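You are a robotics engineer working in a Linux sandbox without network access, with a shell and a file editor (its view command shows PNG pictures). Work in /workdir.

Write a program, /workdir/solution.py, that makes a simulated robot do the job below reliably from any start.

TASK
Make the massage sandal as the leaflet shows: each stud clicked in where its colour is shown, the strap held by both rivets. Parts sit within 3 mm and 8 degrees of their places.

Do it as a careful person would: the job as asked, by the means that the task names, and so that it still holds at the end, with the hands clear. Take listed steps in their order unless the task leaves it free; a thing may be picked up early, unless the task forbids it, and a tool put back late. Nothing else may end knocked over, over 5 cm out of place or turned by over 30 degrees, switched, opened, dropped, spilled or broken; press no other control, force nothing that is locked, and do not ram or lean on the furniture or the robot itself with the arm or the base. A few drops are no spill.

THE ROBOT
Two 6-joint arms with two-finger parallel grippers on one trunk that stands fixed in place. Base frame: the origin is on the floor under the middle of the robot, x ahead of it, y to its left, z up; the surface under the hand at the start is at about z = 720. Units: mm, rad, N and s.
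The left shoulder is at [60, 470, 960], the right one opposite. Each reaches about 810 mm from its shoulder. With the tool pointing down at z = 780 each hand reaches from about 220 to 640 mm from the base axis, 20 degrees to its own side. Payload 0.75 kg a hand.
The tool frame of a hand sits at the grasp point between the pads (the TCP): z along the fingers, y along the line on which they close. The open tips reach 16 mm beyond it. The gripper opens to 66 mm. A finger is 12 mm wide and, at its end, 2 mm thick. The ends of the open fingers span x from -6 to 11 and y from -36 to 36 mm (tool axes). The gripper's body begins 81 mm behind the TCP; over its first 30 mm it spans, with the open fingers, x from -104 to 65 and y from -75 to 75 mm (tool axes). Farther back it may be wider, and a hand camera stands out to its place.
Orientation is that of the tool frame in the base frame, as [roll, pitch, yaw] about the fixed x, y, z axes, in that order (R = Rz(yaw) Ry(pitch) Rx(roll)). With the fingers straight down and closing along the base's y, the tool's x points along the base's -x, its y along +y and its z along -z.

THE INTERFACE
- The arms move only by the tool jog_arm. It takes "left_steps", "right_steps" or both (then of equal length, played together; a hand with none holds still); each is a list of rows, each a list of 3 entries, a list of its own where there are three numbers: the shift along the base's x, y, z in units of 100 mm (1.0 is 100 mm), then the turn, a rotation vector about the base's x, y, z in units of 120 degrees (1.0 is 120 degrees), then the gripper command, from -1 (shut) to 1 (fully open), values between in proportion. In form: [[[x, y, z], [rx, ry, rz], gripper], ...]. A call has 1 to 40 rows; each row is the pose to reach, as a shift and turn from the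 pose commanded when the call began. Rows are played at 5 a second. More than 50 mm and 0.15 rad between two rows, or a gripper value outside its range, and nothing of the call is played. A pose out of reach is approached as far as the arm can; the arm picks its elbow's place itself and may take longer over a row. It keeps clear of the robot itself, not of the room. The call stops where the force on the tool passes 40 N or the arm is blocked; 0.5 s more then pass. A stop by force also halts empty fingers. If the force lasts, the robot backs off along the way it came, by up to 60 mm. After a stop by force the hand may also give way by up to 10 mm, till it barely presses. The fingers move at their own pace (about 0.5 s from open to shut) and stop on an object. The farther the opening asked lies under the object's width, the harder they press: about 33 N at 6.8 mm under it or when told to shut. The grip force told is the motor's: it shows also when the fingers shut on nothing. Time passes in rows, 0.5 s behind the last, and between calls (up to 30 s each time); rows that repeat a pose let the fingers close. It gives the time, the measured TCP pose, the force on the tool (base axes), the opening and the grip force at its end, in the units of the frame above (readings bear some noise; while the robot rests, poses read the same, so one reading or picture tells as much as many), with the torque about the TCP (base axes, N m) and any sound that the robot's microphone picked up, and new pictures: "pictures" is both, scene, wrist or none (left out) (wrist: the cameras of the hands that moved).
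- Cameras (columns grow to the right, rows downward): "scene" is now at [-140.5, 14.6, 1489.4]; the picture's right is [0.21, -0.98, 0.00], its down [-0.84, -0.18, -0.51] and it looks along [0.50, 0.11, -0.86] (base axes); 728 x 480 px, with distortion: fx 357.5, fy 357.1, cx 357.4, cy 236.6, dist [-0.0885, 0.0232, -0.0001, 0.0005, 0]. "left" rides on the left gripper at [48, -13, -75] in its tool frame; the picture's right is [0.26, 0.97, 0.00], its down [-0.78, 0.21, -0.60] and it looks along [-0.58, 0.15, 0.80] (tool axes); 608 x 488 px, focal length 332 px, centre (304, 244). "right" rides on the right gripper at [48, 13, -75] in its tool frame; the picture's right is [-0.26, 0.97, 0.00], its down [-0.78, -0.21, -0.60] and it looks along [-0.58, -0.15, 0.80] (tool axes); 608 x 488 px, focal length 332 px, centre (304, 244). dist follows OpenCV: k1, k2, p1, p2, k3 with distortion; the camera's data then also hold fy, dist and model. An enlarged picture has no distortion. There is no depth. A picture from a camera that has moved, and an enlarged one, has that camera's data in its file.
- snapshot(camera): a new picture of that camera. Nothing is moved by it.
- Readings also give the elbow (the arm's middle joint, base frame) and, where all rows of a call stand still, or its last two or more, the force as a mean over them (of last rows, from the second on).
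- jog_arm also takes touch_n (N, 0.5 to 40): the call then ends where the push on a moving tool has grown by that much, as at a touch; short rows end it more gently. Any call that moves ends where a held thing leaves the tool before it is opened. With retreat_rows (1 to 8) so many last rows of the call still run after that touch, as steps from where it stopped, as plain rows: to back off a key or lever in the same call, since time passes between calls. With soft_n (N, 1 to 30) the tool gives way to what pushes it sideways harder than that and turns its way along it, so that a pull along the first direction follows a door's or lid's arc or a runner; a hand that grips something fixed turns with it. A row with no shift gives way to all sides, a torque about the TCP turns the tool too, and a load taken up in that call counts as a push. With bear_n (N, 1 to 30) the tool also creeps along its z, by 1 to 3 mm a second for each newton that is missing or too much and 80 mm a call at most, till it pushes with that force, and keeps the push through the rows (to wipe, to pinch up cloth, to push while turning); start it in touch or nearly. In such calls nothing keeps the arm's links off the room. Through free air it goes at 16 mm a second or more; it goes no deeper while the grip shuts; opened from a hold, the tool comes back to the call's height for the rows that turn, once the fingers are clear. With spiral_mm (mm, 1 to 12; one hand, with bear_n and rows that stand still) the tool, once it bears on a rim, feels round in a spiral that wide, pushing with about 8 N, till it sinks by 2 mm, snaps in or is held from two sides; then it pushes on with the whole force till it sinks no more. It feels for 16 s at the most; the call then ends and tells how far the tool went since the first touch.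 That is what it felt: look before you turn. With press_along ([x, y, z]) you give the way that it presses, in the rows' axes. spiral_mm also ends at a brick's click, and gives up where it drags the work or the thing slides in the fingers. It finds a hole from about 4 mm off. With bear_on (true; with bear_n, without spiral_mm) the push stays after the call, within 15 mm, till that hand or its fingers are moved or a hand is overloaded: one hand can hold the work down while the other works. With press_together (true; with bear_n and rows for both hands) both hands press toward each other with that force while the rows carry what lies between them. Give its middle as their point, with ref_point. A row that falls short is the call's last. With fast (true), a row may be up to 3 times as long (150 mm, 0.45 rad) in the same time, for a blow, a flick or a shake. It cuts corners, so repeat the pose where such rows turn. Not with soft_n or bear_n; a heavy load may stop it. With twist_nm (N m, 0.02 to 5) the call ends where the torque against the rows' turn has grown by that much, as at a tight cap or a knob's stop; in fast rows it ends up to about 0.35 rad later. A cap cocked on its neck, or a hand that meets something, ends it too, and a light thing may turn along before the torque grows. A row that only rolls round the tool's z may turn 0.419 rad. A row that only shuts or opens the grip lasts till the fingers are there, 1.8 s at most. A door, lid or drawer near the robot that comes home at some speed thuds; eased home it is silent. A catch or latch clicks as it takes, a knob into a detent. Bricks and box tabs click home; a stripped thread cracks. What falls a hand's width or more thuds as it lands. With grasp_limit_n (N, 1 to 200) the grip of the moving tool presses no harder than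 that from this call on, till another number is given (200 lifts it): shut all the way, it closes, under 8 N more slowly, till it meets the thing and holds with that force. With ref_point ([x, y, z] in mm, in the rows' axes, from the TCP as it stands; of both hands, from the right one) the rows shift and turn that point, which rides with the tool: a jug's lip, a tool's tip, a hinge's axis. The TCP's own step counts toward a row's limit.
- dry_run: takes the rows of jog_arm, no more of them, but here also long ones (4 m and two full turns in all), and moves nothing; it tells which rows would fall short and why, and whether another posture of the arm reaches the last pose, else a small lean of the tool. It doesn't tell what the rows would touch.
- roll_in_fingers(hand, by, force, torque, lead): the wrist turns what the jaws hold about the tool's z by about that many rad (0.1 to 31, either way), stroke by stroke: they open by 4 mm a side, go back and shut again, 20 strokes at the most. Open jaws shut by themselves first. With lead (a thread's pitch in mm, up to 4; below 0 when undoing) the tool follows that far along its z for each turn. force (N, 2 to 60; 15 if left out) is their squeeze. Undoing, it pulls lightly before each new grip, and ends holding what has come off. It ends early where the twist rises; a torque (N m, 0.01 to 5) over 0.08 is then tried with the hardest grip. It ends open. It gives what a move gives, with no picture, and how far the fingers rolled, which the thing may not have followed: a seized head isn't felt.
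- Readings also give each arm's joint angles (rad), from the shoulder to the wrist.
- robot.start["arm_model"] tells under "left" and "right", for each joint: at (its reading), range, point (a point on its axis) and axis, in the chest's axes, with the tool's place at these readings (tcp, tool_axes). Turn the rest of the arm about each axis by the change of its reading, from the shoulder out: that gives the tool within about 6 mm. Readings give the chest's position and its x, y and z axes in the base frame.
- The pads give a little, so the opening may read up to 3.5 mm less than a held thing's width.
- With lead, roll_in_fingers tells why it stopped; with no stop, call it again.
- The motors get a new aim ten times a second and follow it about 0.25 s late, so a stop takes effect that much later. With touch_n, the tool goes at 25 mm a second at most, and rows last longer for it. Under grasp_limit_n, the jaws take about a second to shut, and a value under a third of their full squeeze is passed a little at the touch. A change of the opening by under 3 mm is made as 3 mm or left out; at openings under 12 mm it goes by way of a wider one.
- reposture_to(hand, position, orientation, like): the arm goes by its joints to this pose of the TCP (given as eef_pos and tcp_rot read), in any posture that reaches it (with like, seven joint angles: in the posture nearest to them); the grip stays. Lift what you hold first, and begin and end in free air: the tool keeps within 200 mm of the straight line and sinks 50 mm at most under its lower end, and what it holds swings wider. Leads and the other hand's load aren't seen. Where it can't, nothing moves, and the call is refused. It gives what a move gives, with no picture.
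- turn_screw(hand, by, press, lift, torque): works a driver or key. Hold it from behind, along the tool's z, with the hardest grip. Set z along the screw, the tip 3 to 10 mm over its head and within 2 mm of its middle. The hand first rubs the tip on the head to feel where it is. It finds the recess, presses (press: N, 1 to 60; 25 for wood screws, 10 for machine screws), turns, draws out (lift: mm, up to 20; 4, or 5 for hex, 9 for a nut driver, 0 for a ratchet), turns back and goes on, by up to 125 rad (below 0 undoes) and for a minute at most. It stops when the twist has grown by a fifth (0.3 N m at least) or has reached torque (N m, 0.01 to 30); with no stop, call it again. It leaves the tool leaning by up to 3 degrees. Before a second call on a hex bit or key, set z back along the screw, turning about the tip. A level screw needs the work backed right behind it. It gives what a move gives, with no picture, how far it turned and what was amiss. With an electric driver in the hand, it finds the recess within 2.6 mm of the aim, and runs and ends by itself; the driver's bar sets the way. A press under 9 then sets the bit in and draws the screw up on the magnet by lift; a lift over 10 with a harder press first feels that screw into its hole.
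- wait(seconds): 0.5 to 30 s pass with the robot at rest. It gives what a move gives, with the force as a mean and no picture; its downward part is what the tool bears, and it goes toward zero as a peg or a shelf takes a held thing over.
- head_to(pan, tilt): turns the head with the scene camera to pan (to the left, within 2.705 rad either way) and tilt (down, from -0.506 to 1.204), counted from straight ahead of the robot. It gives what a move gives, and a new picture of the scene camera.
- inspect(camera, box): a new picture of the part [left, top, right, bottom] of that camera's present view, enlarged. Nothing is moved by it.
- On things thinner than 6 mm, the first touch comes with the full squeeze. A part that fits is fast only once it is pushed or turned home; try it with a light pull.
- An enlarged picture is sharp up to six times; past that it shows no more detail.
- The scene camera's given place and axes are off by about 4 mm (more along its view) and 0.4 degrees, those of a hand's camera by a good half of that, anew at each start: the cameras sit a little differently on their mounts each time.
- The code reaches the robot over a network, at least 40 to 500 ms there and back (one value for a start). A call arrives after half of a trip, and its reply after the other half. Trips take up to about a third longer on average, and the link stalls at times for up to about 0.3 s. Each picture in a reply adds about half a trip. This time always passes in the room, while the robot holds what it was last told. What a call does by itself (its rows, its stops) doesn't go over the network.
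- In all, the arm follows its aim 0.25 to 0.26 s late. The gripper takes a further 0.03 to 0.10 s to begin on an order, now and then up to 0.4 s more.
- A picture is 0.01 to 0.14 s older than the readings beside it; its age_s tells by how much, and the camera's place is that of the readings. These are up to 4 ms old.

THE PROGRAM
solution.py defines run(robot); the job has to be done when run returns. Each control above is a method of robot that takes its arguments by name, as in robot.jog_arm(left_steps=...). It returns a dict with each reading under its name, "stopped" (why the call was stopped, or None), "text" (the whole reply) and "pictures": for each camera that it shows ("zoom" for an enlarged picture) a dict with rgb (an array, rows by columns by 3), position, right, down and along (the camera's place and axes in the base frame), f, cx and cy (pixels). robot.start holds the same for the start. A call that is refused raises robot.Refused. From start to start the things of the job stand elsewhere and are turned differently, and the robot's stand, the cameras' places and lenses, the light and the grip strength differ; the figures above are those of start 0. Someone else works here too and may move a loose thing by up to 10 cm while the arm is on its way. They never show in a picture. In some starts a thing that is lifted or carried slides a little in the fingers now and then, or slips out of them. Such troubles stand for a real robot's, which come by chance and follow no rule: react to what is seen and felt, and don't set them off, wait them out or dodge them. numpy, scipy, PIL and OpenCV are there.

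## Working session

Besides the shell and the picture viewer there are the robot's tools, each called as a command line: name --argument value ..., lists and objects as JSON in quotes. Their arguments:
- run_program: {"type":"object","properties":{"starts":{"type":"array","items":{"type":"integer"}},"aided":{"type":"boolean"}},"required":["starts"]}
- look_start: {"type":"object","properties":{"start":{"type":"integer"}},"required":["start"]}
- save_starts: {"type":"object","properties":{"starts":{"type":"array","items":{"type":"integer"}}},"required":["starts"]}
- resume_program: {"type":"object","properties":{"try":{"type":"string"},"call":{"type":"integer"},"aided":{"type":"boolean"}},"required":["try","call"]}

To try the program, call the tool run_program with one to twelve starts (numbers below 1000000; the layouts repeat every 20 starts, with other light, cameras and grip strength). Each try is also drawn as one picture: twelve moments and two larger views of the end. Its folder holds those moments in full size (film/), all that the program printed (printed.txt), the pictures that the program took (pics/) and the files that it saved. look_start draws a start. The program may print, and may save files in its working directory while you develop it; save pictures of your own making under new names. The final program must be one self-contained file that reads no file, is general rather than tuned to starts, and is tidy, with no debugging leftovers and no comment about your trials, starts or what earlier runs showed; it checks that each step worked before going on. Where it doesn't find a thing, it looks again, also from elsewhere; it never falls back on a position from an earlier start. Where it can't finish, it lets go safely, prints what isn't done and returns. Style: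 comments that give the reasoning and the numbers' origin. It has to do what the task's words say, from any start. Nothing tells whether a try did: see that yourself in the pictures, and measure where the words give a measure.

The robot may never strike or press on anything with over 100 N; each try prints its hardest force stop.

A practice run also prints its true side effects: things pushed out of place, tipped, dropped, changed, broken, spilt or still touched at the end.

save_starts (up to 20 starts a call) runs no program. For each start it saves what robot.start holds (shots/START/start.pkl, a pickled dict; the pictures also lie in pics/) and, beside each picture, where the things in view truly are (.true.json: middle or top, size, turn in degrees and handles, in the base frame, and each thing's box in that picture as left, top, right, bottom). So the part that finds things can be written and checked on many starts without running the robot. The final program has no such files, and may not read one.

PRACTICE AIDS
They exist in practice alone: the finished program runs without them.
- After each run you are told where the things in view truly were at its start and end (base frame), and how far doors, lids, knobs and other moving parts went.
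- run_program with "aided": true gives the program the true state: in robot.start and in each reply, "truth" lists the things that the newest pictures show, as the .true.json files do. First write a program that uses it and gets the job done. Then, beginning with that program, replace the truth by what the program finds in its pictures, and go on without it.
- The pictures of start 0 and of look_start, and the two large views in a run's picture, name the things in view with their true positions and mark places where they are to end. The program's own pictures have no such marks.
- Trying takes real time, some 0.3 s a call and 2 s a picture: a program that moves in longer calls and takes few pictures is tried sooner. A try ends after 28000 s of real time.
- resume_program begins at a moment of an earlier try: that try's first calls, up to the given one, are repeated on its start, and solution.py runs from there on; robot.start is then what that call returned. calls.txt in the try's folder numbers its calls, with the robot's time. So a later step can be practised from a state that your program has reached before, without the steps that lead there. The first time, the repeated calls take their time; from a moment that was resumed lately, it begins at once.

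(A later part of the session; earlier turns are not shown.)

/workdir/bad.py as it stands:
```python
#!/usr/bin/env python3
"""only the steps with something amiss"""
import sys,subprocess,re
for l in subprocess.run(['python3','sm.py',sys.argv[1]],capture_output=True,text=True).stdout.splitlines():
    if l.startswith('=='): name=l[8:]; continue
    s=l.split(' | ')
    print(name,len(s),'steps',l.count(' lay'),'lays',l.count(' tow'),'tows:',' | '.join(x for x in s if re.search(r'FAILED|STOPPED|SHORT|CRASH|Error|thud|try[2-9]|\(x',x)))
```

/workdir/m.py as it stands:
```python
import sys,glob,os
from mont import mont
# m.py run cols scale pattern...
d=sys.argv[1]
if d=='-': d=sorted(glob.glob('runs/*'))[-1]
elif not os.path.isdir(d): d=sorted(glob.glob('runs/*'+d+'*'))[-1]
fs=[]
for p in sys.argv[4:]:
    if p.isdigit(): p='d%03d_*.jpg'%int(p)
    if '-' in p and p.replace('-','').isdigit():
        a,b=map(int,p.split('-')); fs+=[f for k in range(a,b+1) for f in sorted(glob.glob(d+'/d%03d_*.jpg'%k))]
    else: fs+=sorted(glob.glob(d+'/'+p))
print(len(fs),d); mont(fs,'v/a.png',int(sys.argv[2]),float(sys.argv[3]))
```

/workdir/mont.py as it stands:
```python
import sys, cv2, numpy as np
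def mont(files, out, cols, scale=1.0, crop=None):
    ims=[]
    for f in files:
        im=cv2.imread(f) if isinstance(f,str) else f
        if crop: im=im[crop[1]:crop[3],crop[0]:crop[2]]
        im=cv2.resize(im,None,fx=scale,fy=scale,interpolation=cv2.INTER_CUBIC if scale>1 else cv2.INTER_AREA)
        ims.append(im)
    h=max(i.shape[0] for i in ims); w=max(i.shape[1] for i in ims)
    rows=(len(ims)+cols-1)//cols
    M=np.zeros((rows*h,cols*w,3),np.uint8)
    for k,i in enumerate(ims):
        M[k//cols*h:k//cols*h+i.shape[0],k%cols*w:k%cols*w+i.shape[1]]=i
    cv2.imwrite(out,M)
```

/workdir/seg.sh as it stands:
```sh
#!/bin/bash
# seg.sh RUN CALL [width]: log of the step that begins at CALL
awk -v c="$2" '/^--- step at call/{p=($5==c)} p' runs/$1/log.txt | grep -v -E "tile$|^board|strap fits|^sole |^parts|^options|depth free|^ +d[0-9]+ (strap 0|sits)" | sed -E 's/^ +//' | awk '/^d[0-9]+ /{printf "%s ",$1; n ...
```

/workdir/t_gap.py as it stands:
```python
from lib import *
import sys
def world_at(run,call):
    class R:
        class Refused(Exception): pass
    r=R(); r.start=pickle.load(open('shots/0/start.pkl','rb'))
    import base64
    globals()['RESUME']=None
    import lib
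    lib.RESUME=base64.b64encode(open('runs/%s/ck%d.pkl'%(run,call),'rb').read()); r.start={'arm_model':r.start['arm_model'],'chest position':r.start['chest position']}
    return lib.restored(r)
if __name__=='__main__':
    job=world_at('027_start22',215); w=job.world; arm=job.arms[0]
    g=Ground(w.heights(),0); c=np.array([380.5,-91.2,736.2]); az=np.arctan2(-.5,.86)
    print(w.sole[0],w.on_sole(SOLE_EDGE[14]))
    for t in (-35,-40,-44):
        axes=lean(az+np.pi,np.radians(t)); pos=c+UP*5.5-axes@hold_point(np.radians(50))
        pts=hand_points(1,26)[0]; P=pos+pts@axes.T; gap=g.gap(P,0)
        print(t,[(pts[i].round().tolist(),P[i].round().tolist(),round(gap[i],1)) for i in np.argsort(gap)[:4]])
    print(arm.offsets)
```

```bash
cd /workdir; cat src/c_arm.py src/a_kit.py
```

```text
# ---------------------------------------------------------------- the arm
# Link lengths and joint ranges are those of robot.start['arm_model']. The left arm
# mirrors the right one. Joints: waist, shoulder, elbow, forearm roll, wrist, hand roll.
UPPER_ARM, FOREARM, HAND, CRANK = 305.9, 300.0, 199.8, 0.1974
# The ranges less a margin for sag. The wrist stays bent one way, because near
# straight the two rolls line up and the arm cannot follow a pose.
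LOWEST = np.array([-2.9, -1.7, 0.55, -2.85, 0.38, -2.9])
HIGHEST = np.array([2.9, 1.17, 3.0, 2.85, 2.1, 2.9])
# A joint follows only once its aim leads it by about this much (rad), and it yields
# to a load with this stiffness (N m per rad). Both show in the arm's readings.
FRICTION_BAND = np.array([0.0018, 0.020, 0.0062, 0.001, 0.001, 0.001])
STIFFNESS = np.array([500.0, 130.0, 1600.0, 55.0, 100.0, 20.0])
TIP = np.array([2.8, 0.0, 16.0])        # middle of the fingers' ends in the tool frame
TIP_HALF = 4.6                          # half of their width there
FULL_OPENING = 66.0
STILL = (np.zeros(3), np.zeros(3))      # a row that holds the pose


def sag(q):
    """How far the arm's own weight turns each joint off its aim (rad): lever over stiffness."""
    s, c = np.sin(q[1] + q[2]), np.cos(q[1] + q[2])
    return np.array([0, 0.025 * np.sin(q[1] + CRANK) + 0.008 * s, 0.007 * s, -0.008 * s * np.sin(q[3]) * np.sin(q[4]),
                     0.008 * (c * np.sin(q[4]) + s * np.cos(q[3]) * np.cos(q[4])), 0])


def finger_section(z):
    """A finger is a wedge: its least x, greatest x and thickness at this z of the tool frame."""
    share = min((16 - z) / 61, 1.15)
    return -1.8 - 22.2 * share, 7.4 + 19.6 * share, 2 + 26 * share


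def finger_hull(side, opening):
    """Its inner face recedes by a tenth of the distance from the tip."""
    return np.concatenate([box((low, high), side * (opening / 2 + np.array([0.1 * (16 - z), thick])), (z,))
                           for z in (16, -45) for low, high, thick in [finger_section(z)]])


@functools.lru_cache(None)
def hand_points(side, opening):
    """Points on the hand's lower surface in the tool frame, and their distance from the tips."""
    points = []
    for z in (16.5, 13, 9, 5, 0, -5, -11, -17, -25, -35, -45, -58, -70):
        low, high, thick = finger_section(z)
        ys = opening / 2 + np.linspace(0, thick, int(thick / 10) + 2)
        points.append(box(np.linspace(low, high, int((high - low) / 12) + 2), np.r_[ys, -ys], (z,)))
    points += [box(np.linspace(-20, 27, 4), np.linspace(-75, 75, 11), (-81,)),              # the rail
               box((35, 50, 65), np.linspace(-18, 18, 4) - 13 * side, (-81, -95, -110)),    # the camera
               box((-104, -85, -65, -45), (-21, -7, 7, 21), (-94,)),                        # its counterpart
               box((-113,), (-21, -7, 7, 21), (-120,))]
    points = np.concatenate(points)
    return points, norm((points - TIP)[:, ::2])


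# The robot keeps this clear of itself: the hand with open fingers, and the wrist.
HAND_HULL = np.r_[hand_points(0, FULL_OPENING)[0], box((-38, 38), (-28, 28), range(-205, -120, 20))]


class Link:
    """The robot and its newest reply."""

    def __init__(self, robot):
        self.robot, self.last, self.clicks = robot, dict(robot.start), 0

    def call(self, control, **arguments):
        CALLS[0] += 1  #DEV
        try:
            reply = getattr(self.robot, control)(**arguments)
        except self.robot.Refused as refusal:
            raise Failed('%s was refused: %s' % (control, refusal)) from None
        # A picture of an earlier moment must not pass for a new one.
        self.last = {**self.last, 'pictures': {}, 'stopped': None, **reply}
        # A part snaps as it clicks in, and pops if it comes out again.
        self.clicks += sum(line.count('snap') - line.count('pop') for line in reply['text'].splitlines() if 'heard' in line)
        if 'heard' in reply['text']: log('    HEARD', [l for l in reply['text'].splitlines() if 'heard' in l])  #DEV
        return reply


class Arm:
    """One arm: its kinematics, its camera, and moves that allow for joint friction.

    The readings are off by millimetres and degrees. Whenever the hand camera sees a
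    thing of known pose, offset and twist are set so that poses agree with that thing."""

    def __init__(self, link, name):
        self.link, self.name = link, name
        self.side = 1 if name == 'left' else -1
        self.shoulder = np.array(link.last['arm_model'][name]['point'][1]) + link.last['chest position']
        self.opening = FULL_OPENING
        self.lead = np.zeros(6)         # where in its friction band each joint is
        self.mount = np.zeros(3)        # how far the camera sits off its given place
        self.offset, self.twist, self.offsets = np.zeros(3), np.eye(3), [np.zeros(3)]
        self.lens = None                # a view in the tool frame, to aim enlarged pictures by
        self.kind = self.load = None    # what it holds, and that thing's pose in the tool frame
        self.width = 0.0                # the opening that the grip settled at
        self.tries = 0                  # to set in what it holds
        self.parked = self.calibrated = False

    # -------------------------------------------------------- kinematics
    def read(self, what):
        return self.link.last[self.name + '_' + what]

    def reading(self):
        return np.array(self.read('eef_pos')), Rotation.from_euler('xyz', self.read('tcp_rot')).as_matrix()

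    def pose(self):
        position, axes = self.reading()
        return position - self.offset, self.twist @ axes

    def forward(self, q):
        waist = rz(-self.side * q[0])
        forearm = waist @ ry(q[1] + q[2])
        axes = forearm @ rz(-self.side * q[3]) @ ry(q[4]) @ rz(-self.side * q[5])
        return (self.shoulder + UPPER_ARM * (waist @ ry(q[1] + CRANK))[:, 2]
                + FOREARM * forearm[:, 2] + HAND * axes[:, 2]), axes

    def inverse(self, position, axes):
        wrist = position - HAND * axes[:, 2] - self.shoulder
        cosine = (wrist @ wrist - UPPER_ARM ** 2 - FOREARM ** 2) / (2 * UPPER_ARM * FOREARM)
        bend, azimuth = np.arccos(min(max(cosine, -1), 1)), azimuth_of(wrist)
        upper = (np.arctan2(np.hypot(*wrist[:2]), wrist[2])
                 - np.arctan2(FOREARM * np.sin(bend), UPPER_ARM + FOREARM * np.cos(bend)))
        m = (rz(azimuth) @ ry(upper + bend)).T @ axes
        return np.array([-self.side * azimuth, upper - CRANK, bend + CRANK,
                         -self.side * np.arctan2(m[1, 2], m[0, 2]), np.arctan2(np.hypot(*m[:2, 2]), m[2, 2]),
                         -self.side * np.arctan2(m[2, 1], -m[2, 0])])

    def joints(self):
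        return self.inverse(*self.reading())

    def joints_for(self, position, axes):
        return self.inverse(position + self.offset, self.twist.T @ axes)

    def slack(self, position, axes):
        """How far (rad) the joints stay inside their ranges at this pose."""
        q = self.joints_for(position, axes)
        return min((q - LOWEST).min(), (HIGHEST - q).min())

    def bulk(self, opening):
        """Points of the hand and of what it holds, in the tool frame."""
        return np.concatenate([hand_points(self.side, round(opening))[0]]
                              + [piece.at(*self.load)[::3] for piece in pieces_of(self.kind)])

    def meets_plinth(self, q, margin):
        """Whether the hand is within margin (mm) of the plinth at these joint angles."""
        position, axes = self.forward(q)
        points = position + HAND_HULL @ axes.T
        return np.any((points[:, 0] < PLINTH_FRONT + margin) & (points[:, 2] < PLINTH_TOP + margin))

    def correct(self, seen, true, rotation=np.eye(3)):
        """Makes a point that was seen at one place be at the other, and turns the tool's pose."""
        position = self.pose()[0]
        offset = self.offset + position + rotation @ (seen - position) - true
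        if norm(offset - np.median(self.offsets, 0)) > 32:
            raise Failed('it is not where it was')
        self.offset, self.twist = offset, rotation @ self.twist

    def forget_correction(self):
        """A correction holds for one posture. Its usual part, the scene camera's error, stays."""
        if norm(self.offset - np.median(self.offsets, 0)) > 0:
            self.offsets.append(self.offset)
        self.offset, self.twist = np.median(self.offsets, 0), np.eye(3)

    # -------------------------------------------------------- moves
    def jog(self, rows, pictures='none', **options):
        """Plays rows of (shift, turn) from the pose commanded so far. Returns why it stopped, if so."""
        grip = float(np.clip(2 * self.opening / FULL_OPENING - 1, -1, 1))
        steps = [[(shift / 100).tolist(), (rotation / (2 * np.pi / 3)).tolist(), grip] for shift, rotation in rows]
        self.parked = False
        stopped = self.link.call('jog_arm', pictures=pictures, **{self.name + '_steps': steps}, **options)['stopped']
        if stopped or 'spiral_mm' in options:       # these leave the aim at the pose reached
            self.lead = np.clip(sag(self.joints()), -FRICTION_BAND, FRICTION_BAND)
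        if stopped: log('    STOPPED', stopped[:200])  #DEV
        if 'short' in self.link.last['text']: log('    SHORT', [l for l in self.link.last['text'].splitlines() if 'short' in l])  #DEV
        if self.kind and self.read('grip_width') < self.width * 0.6:
            self.kind = None
            raise Failed('it slipped out of the %s hand' % self.name)
        return stopped

    def play(self, aims, pace=35.0, hold=1, **options):
        """Moves the command along these joint angles, at most pace mm and 0.13 rad a row."""
        poses = [self.forward(aims[0])]
        for a, b in zip(aims, aims[1:]):
            count = 1
            while True:
                part = [self.forward(a + (b - a) * k / count) for k in range(count + 1)]
                longest = max(max(norm(p[0] - n[0]) / pace, norm(turn_vector(n[1] @ p[1].T)) / 0.13)
                              for p, n in zip(part, part[1:]))
                if longest <= 1:
                    break
                count = max(count + 1, int(count * longest))
            poses += part[1:]
        poses += poses[-1:] * hold
        for k in range(0, len(poses) - 1, 40):
            origin, axes = poses[k]
            stopped = self.jog([(p - origin, turn_vector(a @ axes.T)) for p, a in poses[k + 1:k + 41]],
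                               **(options if k + 41 >= len(poses) else dict(options, pictures='none')))
            if stopped:
                return stopped

    def aim(self):
        """The joint angles that are commanded now."""
        return self.joints() - sag(self.joints()) + self.lead

    def follow(self, path, **options):
        """Goes through these joint angles; a joint that reverses is given its friction band twice."""
        start = self.joints()
        aims, lead, last = [self.aim()], self.lead, start
        for q in path:
            moved = np.abs(q - last) > np.minimum(0.2 * FRICTION_BAND, 0.0015)
            lead, last = np.where(moved, np.sign(q - last) * FRICTION_BAND, lead), np.where(moved, q, last)
            if len(aims) == 1:      # the bands come first, so that all joints set out together
                aims.append(start - sag(start) + lead)
            aims.append(q - sag(q) + lead)
        # The motors ignore an aim within about 1 mm of their last. A slight roll to and fro renews it.
        stopped = self.play(aims + [aims[-1] + np.eye(6)[5] * 0.03, aims[-1]], **options)
        end = self.joints()
        JLOG.write(json.dumps([self.name, CALLS[0], options.get('pace', 35), len(path)] + [np.round(x, 5).tolist() for x in (start, path[-1] - start, aims[-1] - aims[0], end - start, self.lead, self.read('force'), self.read('torque'), self.read('joint angles'))]) + '\n'); JLOG.flush()  #DEV
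        if stopped:
            raise Failed('the %s arm was stopped: %s' % (self.name, stopped[:90]))
        stuck = np.clip(aims[-1] + sag(end) - end, -FRICTION_BAND, FRICTION_BAND)
        self.lead = np.where((np.abs(end - start) > 0.004) | (len(path) > 1), lead, stuck)

    def line(self, position, axes=None, **options):
        """Goes straight to a pose."""
        here, now = self.pose()
        swing = np.zeros(3) if axes is None else turn_vector(axes @ now.T)
        count = int(max(norm(position - here) / 30, norm(swing) / 0.12)) + 1
        path = np.array([self.joints_for(here + (position - here) * k / count, turn(swing * k / count) @ now)
                         for k in range(count + 1)])
        if (np.any(path[1:] < np.minimum(LOWEST - 0.2, path[0] - 0.01)) or np.any(path[1:] > HIGHEST + 0.2)
                or np.abs(np.diff(path, axis=0)).max() > 1):
            log('    cannot', path[0], path[-1])  #DEV
            raise Failed('the %s arm cannot go that way' % self.name)
        self.follow(path[1:], **options)

    def place_of(self, point):
        """Where a point of the tool frame is."""
        position, axes = self.pose()
        return position + axes @ point

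    def bring(self, point, target, axes, tolerance, **options):
        """Brings a point of the tool frame to the target, in as many moves as friction makes needed."""
        self.line(target - axes @ point, axes, **options)
        for _ in range(3):
            miss = target - self.place_of(point)
            log('      miss', miss, self.read('force'))  #DEV
            if norm(miss * (1, 1, 0.6)) < tolerance:
                break
            # Friction alone reads as up to 15 N. More than that is something in the way.
            if self.read('force')[2] > 15 and miss[2] < 0:
                self.jog([(UP * 3, np.zeros(3))] * 2)
                break
            self.line(self.pose()[0] + miss, **options)

    def ease(self, point, target, axes=None):
        """Takes a point of the tool frame a few mm down or sideways, exactly as seen from above.

        Shoulder and elbow miss by millimetres when they reverse, so they do not. The
        wrist makes up for them, at the cost of a little height and lean."""
        q, now = self.joints(), self.pose()[1]
        (position, read), *nudged = [self.forward(q + d) for d in np.r_[np.zeros((1, 6)), np.eye(6) * 1e-4]]
        jacobian = np.array([np.r_[p - position + (a - read) @ point, turn_vector(a @ read.T)] for p, a in nudged]).T / 1e-4
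        wanted = np.r_[target - self.place_of(point), np.zeros(3) if axes is None else turn_vector(axes @ now.T)]
        # How much error is borne in place (mm) and turn (rad), and how readily each joint is moved.
        errors, moves = np.array([0.1, 0.1, 0.4, 0.015, 0.015, 0.005]), np.array([0.003, 0.05, 0.02, 0.02, 0.02, 0.05])
        least, most = np.full(6, -np.inf), np.full(6, np.inf)
        least[1] = (least if self.lead[2] > 0 else most)[2] = 0
        step = lsq_linear(np.r_[jacobian / errors[:, None], np.diag(1 / moves)], np.r_[wanted / errors, np.zeros(6)],
                          (least, most)).x
        self.follow([q + step], pace=4)
        log('      ease', self.place_of(point) - target, step * 1000, self.read('force'))  #DEV

    def rise(self, height):
        """Goes straight up; where the joints cannot do that, the shoulder alone lifts the arm."""
        position, axes = self.pose()
        if self.slack(position + UP * height, axes) > -0.15:
            self.line(position + UP * height, pace=20)
        else:
            self.follow([self.joints() - np.eye(6)[1] * height / norm((position - self.shoulder)[:2])], pace=20)

    def set_opening(self, opening, **options):
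        self.opening = opening
        self.jog([STILL] * 2, **options)

    def let_go(self, gap):
        """Opens by this much on each side."""
        self.kind = None
        self.set_opening(min(self.read('grip_width') + 2 + 2 * gap, FULL_OPENING))

    def bear(self, force, seconds):
        """Creeps down till it bears with this force."""
        self.jog([STILL] * int(5 * seconds), bear_n=force, press_along=[0, 0, -1])
        self.lead[1] = FRICTION_BAND[1]

    def give_way(self):
        self.jog([STILL] * 10, soft_n=2)

    def feel(self):
        """Feels round for a hole with what it holds, and lets that sink in."""
        self.jog([STILL] * 5, bear_n=8, spiral_mm=3, press_along=[0, 0, -1])

    def press(self, force):
        """Pushes down till it hears a click or reads this force, and lets off again.

        A command that just lies lower would also push outward, nearly as hard, because
        the shoulder is soft and the elbow stiff. So each joint's aim is led by just
        the torque that an upright force needs."""
        start, clicks, top = self.aim(), self.link.clicks, self.pose()[0][2]
        levers = np.array([self.forward(start + d)[0][2] - self.forward(start)[0][2] for d in np.eye(6) * 1e-4]) * 10
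        asked = 0.0
        while asked < 2 * force and self.link.clicks == clicks and self.pose()[0][2] > top - 25:
            more = min(7.0, force - self.read('force')[2])
            if more < 1.5 or self.meets_plinth(start - levers / STIFFNESS * (asked + more), 3):
                break
            if self.play([start - levers / STIFFNESS * n for n in (asked, asked + more)], pace=3):
                return      # the robot has let off by itself
            asked += more
            state(self, 'press %.0f' % asked)  #DEV
        self.play([start - levers / STIFFNESS * n for n in (asked, 0)], pace=8)
        state(self, 'let off')  #DEV

    # -------------------------------------------------------- the camera
    def view(self, picture):
        view = View(picture, *self.reading())
        view.mounted = view.origin + self.mount, view.axes
        return self.carried(view)

    def carried(self, view):
        """Puts a view of this hand's camera where the hand is now taken to be."""
        view.origin, view.axes = self.place_of(view.mounted[0]), self.pose()[1] @ view.mounted[1]
        return view

    def look(self):
        pictures = self.link.last['pictures']
        if self.name not in pictures:
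            pictures = self.link.call('snapshot', camera=self.name)['pictures']
        return self.view(pictures[self.name])

    def look_at(self, point, width):
        """An enlarged view that is width mm wide round a point."""
        position, axes = self.pose()
        part = self.lens.zoom_box(axes.T @ (point - position) - self.mount, width)
        return self.view(self.link.call('inspect', camera=self.name, box=part)['pictures']['zoom'])

    def fingers(self, sides=(-1, 1)):
        position, axes = self.pose()
        return [position + finger_hull(side, self.read('grip_width')) @ axes.T for side in sides]

    def held(self):
        """The pose of what it holds."""
        return self.place_of(self.load[0]), self.pose()[1] @ self.load[1]

    def set_held(self, pose):
        position, axes = self.pose()
        self.load = axes.T @ (pose[0] - position), axes.T @ pose[1]

    def calibrate(self):
        """Finds how the camera sits on its mount from three edges of each open fingertip."""
        view = self.lens = View(self.link.call('snapshot', camera=self.name)['pictures'][self.name], *self.reading())
        y = self.read('grip_width') / 2
        edges = np.array([[(x, s * (y + d), z) for x, d, z in edge] for s in (-1, 1) for edge in (
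            ((7.37, 3.76, 15.92), (9.77, 9.16, 3.92)), ((-1.83, 0, 15.92), (7.37, 0, 15.92)),
            ((-1.83, 0, 15.92), (-7.38, 1.65, 0.92)))])
        inside = np.array([(TIP[0], s * (y + 2), 5) for s in (-1, 1) for _ in range(3)])
        light = np.log(cv2.GaussianBlur(view.rgb.mean(2), (0, 0), 0.7) + 25)

        def lines(shift):
            ends = view.project(edges - shift)
            outward = (ends[:, 1] - ends[:, 0])[:, ::-1] * [1, -1]
            outward *= np.sign((outward * (ends.mean(1) - view.project(inside - shift))).sum(1))[:, None]
            return ends, outward / norm(outward)[:, None]

        shift = np.zeros(3)
        for reach in (22, 12, 6, 3):
            ends, outward = lines(shift)
            along = ends[:, :1] + (ends[:, 1:] - ends[:, :1]) * np.linspace(0.15, 0.9, 10)[:, None]
            steps = np.arange(-reach, reach, 0.25)
            pixels = along[:, :, None] + outward[:, None, None] * steps[:, None]
            rise = np.gradient(view.sample(pixels.reshape(60, -1, 2), light), axis=1)
            rise = cv2.blur(rise, (5, 1)).reshape(6, 10, -1)
            found = along + outward[:, None] * steps[rise.argmax(2)][..., None]
            clear = rise.max(2) > 0.015
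            if clear.sum() < 30:
                return False

            def residuals(x):
                ends, outward = lines(x)
                return ((found - ends[:, :1]) * outward[:, None]).sum(2)[clear] / 0.4

            shift, r = solve(residuals, shift, np.full(3, 2.5))
        log('calibrate', self.name, shift, (np.abs(r) < 2).sum())  #DEV
        if (np.abs(r) < 2).sum() < 42:
            return False
        self.mount = shift
        return True


# ---------------------------------------------------------------- the kit (mm)
# Sole frame: u from heel to toe, v to the left, origin in the middle of its top.
# Places and sizes are measured in enlarged pictures of the parts; the colours are
# those of step 2 of the leaflet.
STUD_HOLES = [((-112, 2), 'red'), ((-80, 20), 'yellow'), ((-80, -17), 'blue'),
              ((-45, 18), 'red'), ((-43, -19), 'yellow'), ((-4, -1), 'blue'),
              ((35, 0), 'yellow'), ((81, 26), 'red'), ((79, -16), 'yellow'), ((112, 8), 'blue')]
RIVET_HOLES = [((-6, 39), 'brass'), ((-6, -39), 'brass')]
PEG_HOLES = [((18, 39), None), ((52, 39), None), ((18, -39), None), ((52, -39), None)]
HOLES = np.array([(u, v, 0.0) for (u, v), _ in STUD_HOLES + RIVET_HOLES + PEG_HOLES])
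KINDS = [kind for _, kind in STUD_HOLES + RIVET_HOLES + PEG_HOLES]
HOLE_RADII = np.array([3.0 if kind else 3.5 for kind in KINDS])
LUG_HOLE = 3.35
PIN = 2.78      # radius of a stem
STUDS, RIVETS, PEGS = range(10), range(10, 12), range(12, 16)
SOLE_WIDTHS = [(-139, -3, 7), (-131, -21, 25), (-121, -31, 34), (-105, -37, 40), (-70, -40, 41),
               (-35, -43, 43), (-10, -47, 46), (15, -50, 51), (40, -52, 54), (60, -50, 56),
               (80, -47, 55), (100, -39, 51), (116, -27, 44), (127, -15, 36), (135, 3, 20)]
SOLE_EDGE = np.array([(u, right, 0.0) for u, right, _ in SOLE_WIDTHS]
                     + [(u, left, 0.0) for u, _, left in SOLE_WIDTHS[::-1]])
TABLE, BOARD, RACK, SOLE = 720.0, 730.0, 745.0, 754.0     # heights of the tops
# Board frame: x away from the robot, y to its left, origin in the middle at z = 0.
BOARD_HALF = np.array([140.0, 320.0])
RACKS = [box((-58, 78), (y - 43, y + 43), (BOARD, RACK)) for y in (-235, 235)]
RACK_HOLES = box((-40, 10, 60), (-260, -210, 210, 260), (RACK,))
# The back of the bench is full of other things: their x and y ranges and their height.
CLUTTER = [((125, 500), (-1200, -450), 25), ((155, 500), (-1200, -325), 100),
           ((170, 500), (355, 1200), 100), ((290, 500), (-1200, 1200), 100)]

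# The arms stand on a plinth that ends at this x and z of the base frame (as dry_run tells).
PLINTH_FRONT, PLINTH_TOP = 177.0, 830.0

# How each colour stands out from wood and grey, as weights on log R, log G and log B.
TINTS = {'red': (1.0, -1.4, 0.4), 'yellow': (-0.9, 2.0, -1.1), 'brass': (-0.9, 2.0, -1.1),
         'blue': (-0.6, 0.0, 0.6), 'dark': (-0.5, -0.3, 0.0)}


class Piece:
    """A convex piece of a thing, or the rim of a hole in it, as points in its frame.

    A piece with no colour only hides others."""

    def __init__(self, points, colour, solid=True):
        self.points, self.colour, self.solid = points, colour, solid

    def at(self, position, axes):
        return position + self.points @ axes.T


class Shape:
    """A stud or rivet. The origin is the middle of the head's underside; z runs along the stem."""

    wall = 8.0      # the head is a cylinder this high under an elliptic dome

    def __init__(self, colour, radius, dome, stem, thick=PIN):
        self.radius, self.height, self.stem = radius, self.wall + dome, stem
        head = [(0, radius - 0.5), (-0.5, radius)] + [
            (-self.wall - dome * np.sin(t), radius * np.cos(t)) for t in np.linspace(0, 1.55, 9)]
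        pin = [(0, thick), (stem - 1.5, thick), (stem, thick - 1)]
        self.pieces = [Piece(np.concatenate([CIRCLE * r + UP * z for z, r in rings]), colour)
                       for rings in (head, pin)]
        # The surface as rings of points about 1 mm apart, with their normals and areas.
        corners = np.array(head[::-1] + pin + [(stem, 0)])
        rings = np.array([np.r_[a + (b - a) * share, (b - a) / count] for a, b in zip(corners, corners[1:])
                          for count in [int(norm(b - a)) + 1] for share in (np.arange(count) + 0.5) / count])
        self.skin = np.concatenate([CIRCLE * r + UP * z for z, r, _, _ in rings])
        self.normals = np.concatenate([(CIRCLE * dz - UP * dr) / np.hypot(dz, dr) for _, _, dz, dr in rings])
        self.areas = np.repeat(rings[:, 1] * norm(rings[:, 2:]), len(CIRCLE))
        self.on_pin = self.skin[:, 2] > 0

    def at(self, centre, axis):
        axes = axes_along(axis)
        return [piece.at(centre, axes) for piece in self.pieces]

    def rest_height(self, axis):
        """How high the origin is over a level surface that the stud rests on."""
        return -min(points[:, 2].min() for points in self.at(np.zeros(3), axis))


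SHAPES = {kind: Shape(kind, *sizes) for kind, sizes in [
    ('red', (10, 5, 9)), ('yellow', (8, 4, 9)), ('blue', (6.5, 3.25, 9)), ('brass', (6, 1.0, 13.1, 2.66))]}

# Strap frame: the sole's, when the strap sits in its place. It is an arch on two flat
# feet. Each foot has two pegs below and ends toward the heel in a lug with a hole.
FOOT, FOOT_HALF = 4.0, 6.7  # thickness and half width of a foot
PEG = 7.0                   # length of a peg
BAND = (10.0, 59.0)         # u of the arch's edges
SLOPE = 0.2                 # its top falls toward the toe by this much a mm


def arch(u, angles, depth=0.0):
    """Points across the arch, at this depth under its stitches."""
    side, rise = np.sign(np.cos(angles)) * np.abs(np.cos(angles)) ** 0.8, np.abs(np.sin(angles)) ** 0.8
    return np.c_[np.full(len(angles), u), (45.45 - depth) * side, 3.7 + (57.2 - SLOPE * u - depth) * rise]


def strap_pieces():
    edges = np.array([arch(u, np.linspace(0, np.pi, 17), depth) for u in BAND for depth in (0.5, 3.5)])
    band = [edges[:, k:k + 2].reshape(-1, 3) for k in range(16)]
    feet = [np.concatenate([middle + CIRCLE[::3] * FOOT_HALF for middle in box(us, (v,), (0, FOOT - 0.4))])
            for v in (39, -39) for us in ((-8, 4), (4, 52.5))]
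    pegs = [HOLES[k] + np.r_[CIRCLE[::3] * 3, CIRCLE[::3] * 2.6 - UP * PEG] for k in PEGS]
    return [Piece(points, 'dark') for points in band + feet + pegs]


STRAP = strap_pieces()
STRAP_MIDDLE = np.array([30.0, 0.0, 25.0])
# Each of its two seams has 40 stitches; a stitch spans 0.8 of one of the arch's 44 sections.
STITCHES = np.array([sum(arch(u, (np.arange(2, 42) + end) * np.pi / 44) for end in (0.1, 0.9)) / 2 for u in (13.5, 55.4)])


def pieces_of(kind):
    return [] if kind is None else STRAP if kind == 'strap' else SHAPES[kind].pieces
```

```bash
cd /workdir; cat t_c.py; cat ed.py; grep -n "def " src/b_vision.py; sed -n '/^def ridges/,$p' src/b_vision.py
```

```text
from t_gap import *
import lib,re
def case(run,call,wide,zoom):
    job=world_at(run,call); w=job.world
    v=load(zoom); w.zoom=lambda p,wd: v; w.strap=None
    out=[]; lib.log=lambda *a: out.append(a)
    t=time.time(); w.find_strap(load(wide))
    print(run,'%.1fs'%(time.time()-t),[o[1][:2] for o in out if 'fits' in o[0]],re.search(r'^strap .*\], (.*)\)',open('runs/%s/log.txt'%run).read(),re.M)[1],flush=True)
if __name__=='__main__':
  if sys.argv[1]=='0':
    for n in ('214','205'): case('032_start21',185,'runs/032_start21/pics/209_zoom.png','runs/032_start21/pics/%s_zoom.png'%n)
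  for d in sorted(glob.glob('runs/03[35]_*'))[int(sys.argv[1])::2]:
    z=sorted(glob.glob(d+'/pics/*_zoom.png')); call=sorted(int(f.split('ck')[-1][:-4]) for f in glob.glob(d+'/ck*'))[1]
    case(d[5:],call,z[0],z[5])
class Ed:
    def __init__(s,f): s.f='/workdir/'+f; s.s=open(s.f).read()
    def __enter__(s): return s
    def __exit__(s,t,*a):
        if t is None: open(s.f,'w').write(s.s)
    def sub(s,old,new):
        assert s.s.count(old)==1,(s.s.count(old),old); s.s=s.s.replace(old,new)
    def between(s,a,b,new):
        assert s.s.count(a)==1,(s.s.count(a),a)
        i=s.s.index(a); j=s.s.index(b,i) if b else len(s.s); s.s=s.s[:i]+new+s.s[j:]
7:    def __init__(self, picture, position=np.zeros(3), axes=np.eye(3)):
17:    def depth(self, points):
20:    def project(self, points):
24:    def ray(self, pixel):
28:    def on_level(self, pixel, z):
32:    def scale(self, points):
36:    def inside(self, pixels, margin=0):
39:    def sample(self, pixels, image=None):
44:    def zoom_box(self, point, width):
50:    def mask(self, colour):
67:    def rims(self, colour, gap):
78:    def __init__(self, view, points):
85:    def outside(self, pixels):
89:    def paint(self, image, corner=0, value=1):
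93:def solve(residuals, start, spread, rounds=12):
113:def shifted(pose, pivot, x):
121:def outline(view, pieces, pose, hidden):
152:def nearest_edges(view, pixels, normals, reach, tints):
171:def trace(views, pieces, pose, pivot, spread, hidden=(), reaches=(1.5, 0.8, 0.4, 0.3)):
192:        def residuals(x):
210:    def __init__(self, view, rim, scale, hidden=()):
234:    def middle_of(self, patch):
238:    def drawn(self, shape, centre, axis):
244:    def overlap(self, shape, centre, axis):
249:    def misfit(self, shape, centre, axis):
254:    def align(self, shape, axis, depth, leeway):
263:    def fit(self, shape, centre, axis, shift, swing):
267:        def pose(x):
275:    def shading(self, shape, centre, axis):
292:    def identify(self, kind, axes, depth, leeway):
312:    def kind(self, colour):
318:    def on_wood(self):
325:def find_blobs(view, colour, scale, hidden=()):
331:def resting_axes():
342:def find_holes(view, widest):
368:def find_spots(view, widest, hidden=()):
381:def match_spots(view, spots, marks, pose, pivot, spread):
388:    def predict(x):
393:    def linear(x):
400:    def update(x, pairs):
413:    def distances(k, covariance, y, jacobian):
434:def ridges(view, scale):
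442:def facing(view, pose):
449:def find_stitches(view, scale):
456:def match_stitches(view, pose, spread, hidden):
468:    def project(x, points=marks):
472:    def distances(x):
480:    def fit(x, reach, slide=None):
493:    def score(x):
def ridges(view, scale):
    """A mask of bright lines that are under 2 mm wide."""
    light = cv2.GaussianBlur(view.rgb[..., :2].mean(2), (0, 0), 0.6) + 10
    kernel = cv2.getStructuringElement(cv2.MORPH_ELLIPSE, (2 * int(1.1 * scale) + 3,) * 2)
    ridge = np.log(light / cv2.morphologyEx(light, cv2.MORPH_OPEN, kernel))
    return ((ridge > 0.2) & (ridge > 0.62 * cv2.dilate(ridge, kernel))).astype(np.uint8)


def facing(view, pose):
    """Which stitches face the camera."""
    sight = (view.origin - pose[0]) @ pose[1] - STITCHES
    outward = np.cross(np.gradient(STITCHES, axis=1), (1, 0, -SLOPE))
    return ((sight * outward).sum(2) > 0.3 * norm(sight) * norm(outward)).ravel()


def find_stitches(view, scale):
    """The middles of small cream-coloured ridges."""
    _, labels, stats, middles = cv2.connectedComponentsWithStats(ridges(view, scale))
    warm = np.bincount(labels.ravel(), (view.rgb[..., 0] - view.rgb[..., 2]).ravel()) > 0
    return middles[warm & (stats[:, 4] > 0.2 * scale ** 2) & (stats[:, 4] < 8 * scale ** 2)]


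def match_stitches(view, pose, spread, hidden):
    """The strap's pose from a rough one, and by how much the stitches found outweigh those missed.

    It first lays the seams over the stitches. A fit that is some stitches off along
    the seams looks nearly as good, so these are all tried."""
    spread, pivot = np.asarray(spread, float), pose[0] + pose[1] @ STRAP_MIDDLE
    scale, covers = view.scale(pivot), [Hull(view, points) for points in hidden]
    spots, marks = find_stitches(view, scale), STITCHES.reshape(-1, 3)
    along = np.gradient(STITCHES, axis=1).reshape(-1, 3)
    if len(spots) < 8:
        return pose, 0

    def project(x, points=marks):
        position, axes = shifted(pose, pivot, x)
        return view.project(position + points @ axes.T)

    def distances(x):
        """From each spot to each stitch that should show, in mm; and these stitches' numbers."""
        pixels = project(x)
        clear = facing(view, shifted(pose, pivot, x)) & view.inside(pixels, 4)
        for cover in covers:
            clear &= cover.outside(pixels) > 2 * scale
        return norm(spots[:, None] - pixels[clear]) / scale, np.flatnonzero(clear)

    def fit(x, reach, slide=None):
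        d, numbers = distances(x)
        near = d.min(1, initial=np.inf) < reach
        if near.sum() < 8:
            return x
        found, numbers = spots[near], numbers[d.argmin(1)[near]]
        if slide is None:
            across = (project(x, marks + along) - project(x))[numbers, ::-1] * [1, -1]
            across /= norm(across)[:, None] * reach * scale / 4
            return solve(lambda x: ((project(x)[numbers] - found) * across).sum(1), x, spread, 4)[0]
        numbers = numbers // 40 * 40 + np.clip(numbers % 40 + slide, 0, 39)
        return solve(lambda x: (project(x)[numbers] - found).ravel() / (0.12 * scale), x, spread, 6)[0]

    def score(x):
        misses = distances(x)[0].min(0)
        return (1.5 * np.exp(-0.5 * (misses / 0.3) ** 2) - 0.5).sum()

    # Every pair of a spot and a stitch votes for a shift of the picture.
    votes = (spots[:, None] - project(np.zeros(6))[distances(np.zeros(6))[1]]).reshape(-1, 2) / scale
    reach = int(3.5 * spread[:3].max())
    tally = np.histogram2d(*votes.T, 2 * reach + 1, [(-reach - 0.5, reach + 0.5)] * 2)[0]
    shift = np.array(np.unravel_index(cv2.GaussianBlur(tally, (0, 0), 1.5).argmax(), tally.shape)) - reach
    x = np.r_[view.axes[:, :2] @ shift @ pose[1], 0, 0, 0]
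    for reach in (6, 4, 2.5, 2):
        x = fit(x, reach)
    x = max((fit(fit(fit(x, 2, slide), 1.2, 0), 0.7, 0) for slide in range(-4, 5)), key=score)
    view.traced = {**getattr(view, 'traced', {}), 1: (project(x)[distances(x)[1]], distances(x)[0].min(0) < 0.4)}  #DEV
    return shifted(pose, pivot, x), score(x)
```

```bash
cd /workdir; python3 bad.py 035 | cut -c1-260 | head -120
```

```text
035_start25 29 steps 10 lays 3 tows: @89 tow+++++ SHORT ["right hand out of reach, approached as far as the arm can: row tow+ | @148 r ye(461,-407,738) a50 SET8 try2 | @380 r bl(491,0,736) a50 SET9 try2 | @469 r ye(490,2,738) a50 SET6 try2 | @622 r ye(487,-129
035_start27 37 steps 8 lays 4 tows: @830 PRESSED 10 False True ([380.0, -161.0, 756.0], 103.0, 0) FAILED a brass part did not click | @884 FAILED no part that is still needed can be taken | (x2) | @957 FAILED no part that is still needed can be taken | (x3) | 
035_start28 13 steps 0 lays 0 tows: @95 strap r FAILED the fingers missed the strap | (x2) | @130 strap l FAILED the fingers missed the strap | @149 strap r FAILED the fingers missed the strap | (x3) | @208 strap l FAILED the fingers missed the strap | (x2) | 
035_start29 33 steps 11 lays 2 tows: @537 r ye(401,-254,738) a50 felt SET6 try2 | @723 r ye(401,-255,738) a50 SET4 try2
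035_start30 22 steps 7 lays 1 tows: @181 l ye(280,341,738) a50 SET4 try2
035_start31 27 steps 8 lays 1 tows: @332 r ye(483,-190,738) a50 FAILED the sole does not look as it should | @727 r br(388,-229,736) a50 FAILED the sole is not where it was | @751 FAILED the sole is not where it was | @762 HEARD ['heard: thud'] STOPPED stopped
035_start32 21 steps 6 lays 1 tows: 
035_start33 25 steps 9 lays 1 tows: 
```

```bash
cd /workdir; python3 bad.py 035 | grep start31; python3 bad.py 035 | grep start25; ./seg.sh 035_start31 332 170 | tail -40
```

```text
035_start31 27 steps 8 lays 1 tows: @332 r ye(483,-190,738) a50 FAILED the sole does not look as it should | @727 r br(388,-229,736) a50 FAILED the sole is not where it was | @751 FAILED the sole is not where it was | @762 HEARD ['heard: thud'] STOPPED stopped in row 8 (right hand): the held thing left the tool; t FAILED it slipped out of the right hand
035_start25 29 steps 10 lays 3 tows: @89 tow+++++ SHORT ["right hand out of reach, approached as far as the arm can: row tow+ | @148 r ye(461,-407,738) a50 SET8 try2 | @380 r bl(491,0,736) a50 SET9 try2 | @469 r ye(490,2,738) a50 SET6 try2 | @622 r ye(487,-129,738) a50 SET4 try2 | @687 FAILED no part that is still needed can be taken | (x2) | @707 r ye(516,-397,736) a-53 STOPPED stopped in row 1 (right hand): the force on the tool passed it FAILED the fingers missed a yellow part
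d130 examine yellow 0.6 [483.8, -190.1, 738.0] [-0.52, 0.86, 0.0] 730.0 seen-off [-3.3, -1.4, 0.2] ([489.0, -191.0, 738.0], -147.0, 90)
PICK right yellow [483.8, -190.1, 738.0] [-0.52, 0.86, 0.0] tool [-0.33, 0.55, -0.77] angle 50.0 width 16 29
arrived right [-3.1, -0.3, -2.2] [-0.12, 0.62, -0.07]
d131 part [-0.1, 0.5, 4.3] [-0.52, 0.85, 0.02] [78.0, 27.0] [78.0, 27.0]
miss [-0.47, 0.72, -1.5] [-2.3, -0.4, 1.5]
d132 part [0.7, 0.01, -0.48] [-0.53, 0.85, 0.02] [76.0, 30.0] [76.0, 30.0]
ease [1.58, 1.66, -0.13] [0.1, 9.3, -0.0, 1.1, -1.7, -2.6] [-1.1, -0.1, 0.7]
ease [-0.91, -0.53, -0.5] [-0.9, 6.0, -0.0, -5.0, 2.3, 2.7] [-5.1, -1.4, 1.7]
d133 part [0.63, -0.04, 0.26] [-0.53, 0.85, 0.02] [77.0, 28.0] [77.0, 28.0]
ease [-1.28, 0.2, -0.14] [0.0, 1.1, -5.8, -0.1, 0.2, 0.8] [-3.6, -0.8, 1.5]
grip miss [-0.56, 0.98, -0.65]
[shut] 712.8 [492.9, -205.4, 745.3] F [-7.3, -2.4, 2.2] w 14.2  
d134 held [8.9, 0.5, 17.5] 51.7 -0.01 [61.0, 28.0] [51.0, 28.0] 1
USE yellow 51.7 1.84 8 1.57
arrived right [-0.67, 1.81, -0.26] [0.04, -0.66, 0.2]
spots 13 [3, 7, 9, 8, 1, 6, 12, 13, 10]
d135 sole [-2.6, 5.1, 3.7] [1.6, 2.52, -0.17] 391 350.0
miss [0.66, 0.86, -0.72] [-4.8, -1.8, 1.7]
d136 held [9.2, 0.2, 17.6] 51.44 0.01 [62.0, 28.0] [50.0, 28.0] 5
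d137 sole [0.47, -0.12, 0.63] [-0.0, -0.01, -0.04] 547 524.0
d138 tip [-1.0, -0.8, 12.8] [-0.02, 0.0, -1.0] hole [25.0] [0.02, 0.07, -0.08]
ease [-1.48, -1.15, -1.38] [-0.6, 6.3, 0.0, 2.6, -5.2, -9.1] [-1.2, -0.8, 1.6]
d139 held [9.2, 0.2, 17.6] 51.53 0.01 [62.0, 28.0] [49.0, 28.0] 5
d140 sole [-0.08, 0.08, -0.09] [0.09, -0.01, -0.06] 443 416.0
d141 tip [-1.36, -1.26, 2.82] [-0.0, -0.01, -1.0] hole [21.0] [-0.02, 0.03, -0.06]
ease [0.2, -0.34, -0.45] [1.3, 3.6, 0.0, 15.2, -5.2, -19.5] [0.1, 0.2, 1.6]
ease [0.71, 0.39, 0.5] [0.8, 8.1, 0.0, 10.2, -2.9, -13.6] [-0.2, 0.2, 2.5]
[stroke 1.5 [0.7 0.4]] 736.2 [462.9, -103.8, 779.6] F [-0.2, 0.2, 2.5] w 14.2  
[bear 2.3] 738.6 [462.8, -103.5, 778.8] F [1.9, 0.0, 2.2] w 14.2  
d142 held [9.2, 0.3, 17.4] 86.51 0.07 [64.0, 28.0] [55.0, 15.0] 5
d143 sole [0.5, 0.41, 0.22] [0.08, -0.02, 0.3] 322 297.0
d144 tip [-0.7, -5.0, -0.8] [-0.06, -0.57, -0.82] hole [0.0] [0.0, 0.0, 0.0]
SLIDE yellow -2.06 off 6.96 -0.0
miss [-2.1, 0.5, -5.4] [-5.8, -2.9, 7.4]
miss [-2.5, 0.5, -6.0] [-7.8, -5.0, 13.5]
miss [-3.5, 1.3, -7.1] [-8.1, -10.3, 20.4]
d145 held [9.3, 0.5, 15.2] 87.02 0.07 [33.0, 28.0] [26.0, 28.0] 1
spots 4 [5, 9]
d146 sole [4.4, -3.2, 2.5] [-0.04, -1.27, 0.62] 542 103.0
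FAILED the sole does not look as it should
```

```bash
cd /workdir; python3 m.py runs/035_start31 4 0.6 139 141 142 145; ./seg.sh 035_start25 707 170 | tail -22
```

```text
4 runs/035_start31
d303 part [-0.1, 0.07, -0.52] [0.82, 0.14, -0.56] [89.0, 0.0] [89.0, 0.0]
ease [1.2, -0.3, 4.0] [0.5, 10.4, 0.0, 6.1, -6.8, -6.3] [-7.2, -3.5, 13.5]
d304 part [0.37, 0.07, -0.09] [0.82, 0.14, -0.56] [89.0, 0.0] [89.0, 0.0]
ease [1.2, -0.3, 3.8] [0.3, 9.5, 0.0, 4.0, -5.2, -4.5] [-11.4, -5.2, 20.4]
grip miss [1.2, -1.0, 3.6]
ease [2.57, -0.64, 1.0] [0.0, 3.6, -0.0, -1.6, 6.2, 2.8] [-4.5, -2.8, 13.5]
ease [2.6, -0.6, 4.0] [0.4, 10.3, -0.0, 2.6, 1.8, -1.3] [-5.5, -4.4, 20.3]
d305 part [-0.06, -0.02, -0.03] [0.82, 0.14, -0.56] [89.0, 0.0] [89.0, 0.0]
ease [2.8, -0.6, 3.9] [0.4, 9.4, -0.0, 1.7, 3.3, -0.3] [-4.4, -5.1, 21.1]
d306 part [-0.13, -0.31, -0.11] [0.82, 0.14, -0.56] [89.0, 0.0] [89.0, 0.0]
ease [2.9, -0.4, 3.7] [0.1, 9.1, -0.0, -0.3, 4.6, 1.3] [-7.9, -5.5, 26.1]
grip miss [2.9, -1.0, 3.6]
ease [0.32, -0.18, 0.82] [-0.04, 2.78, 0.71, 0.22, -1.68, -0.81] [-1.0, -3.9, 20.9]
ease [0.5, -0.3, 3.9] [0.3, 9.8, 0.0, 4.4, -8.0, -5.6] [-0.4, -5.6, 26.5]
d307 part [0.19, 0.1, 0.14] [0.82, 0.14, -0.56] [89.0, 0.0] [89.0, 0.0]
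ease [0.5, 0.0, 3.5] [0.4, 8.7, 0.0, 4.8, -7.1, -5.6] [-3.8, -6.5, 32.4]
d308 part [0.16, 0.11, 0.08] [0.82, 0.14, -0.56] [89.0, 0.0] [89.0, 0.0]
ease [0.4, -0.1, 3.4] [0.2, 7.9, 0.0, 3.2, -6.1, -4.3] [-9.1, -8.4, 35.6]
grip miss [0.4, -1.0, 3.2]
STOPPED stopped in row 1 (right hand): the force on the tool passed its limit at 52 N (the readings are from after the stop); the commanded pose is now the measured one
[shut] 1275.8 [516.9, -403.0, 756.6] F [-1.8, -4.1, 7.6] w 19.8 stopped in row 1 (right hand): the force on the tool passed its limit at 52 N (the reading stopped in row 
FAILED the fingers missed a yellow part
```

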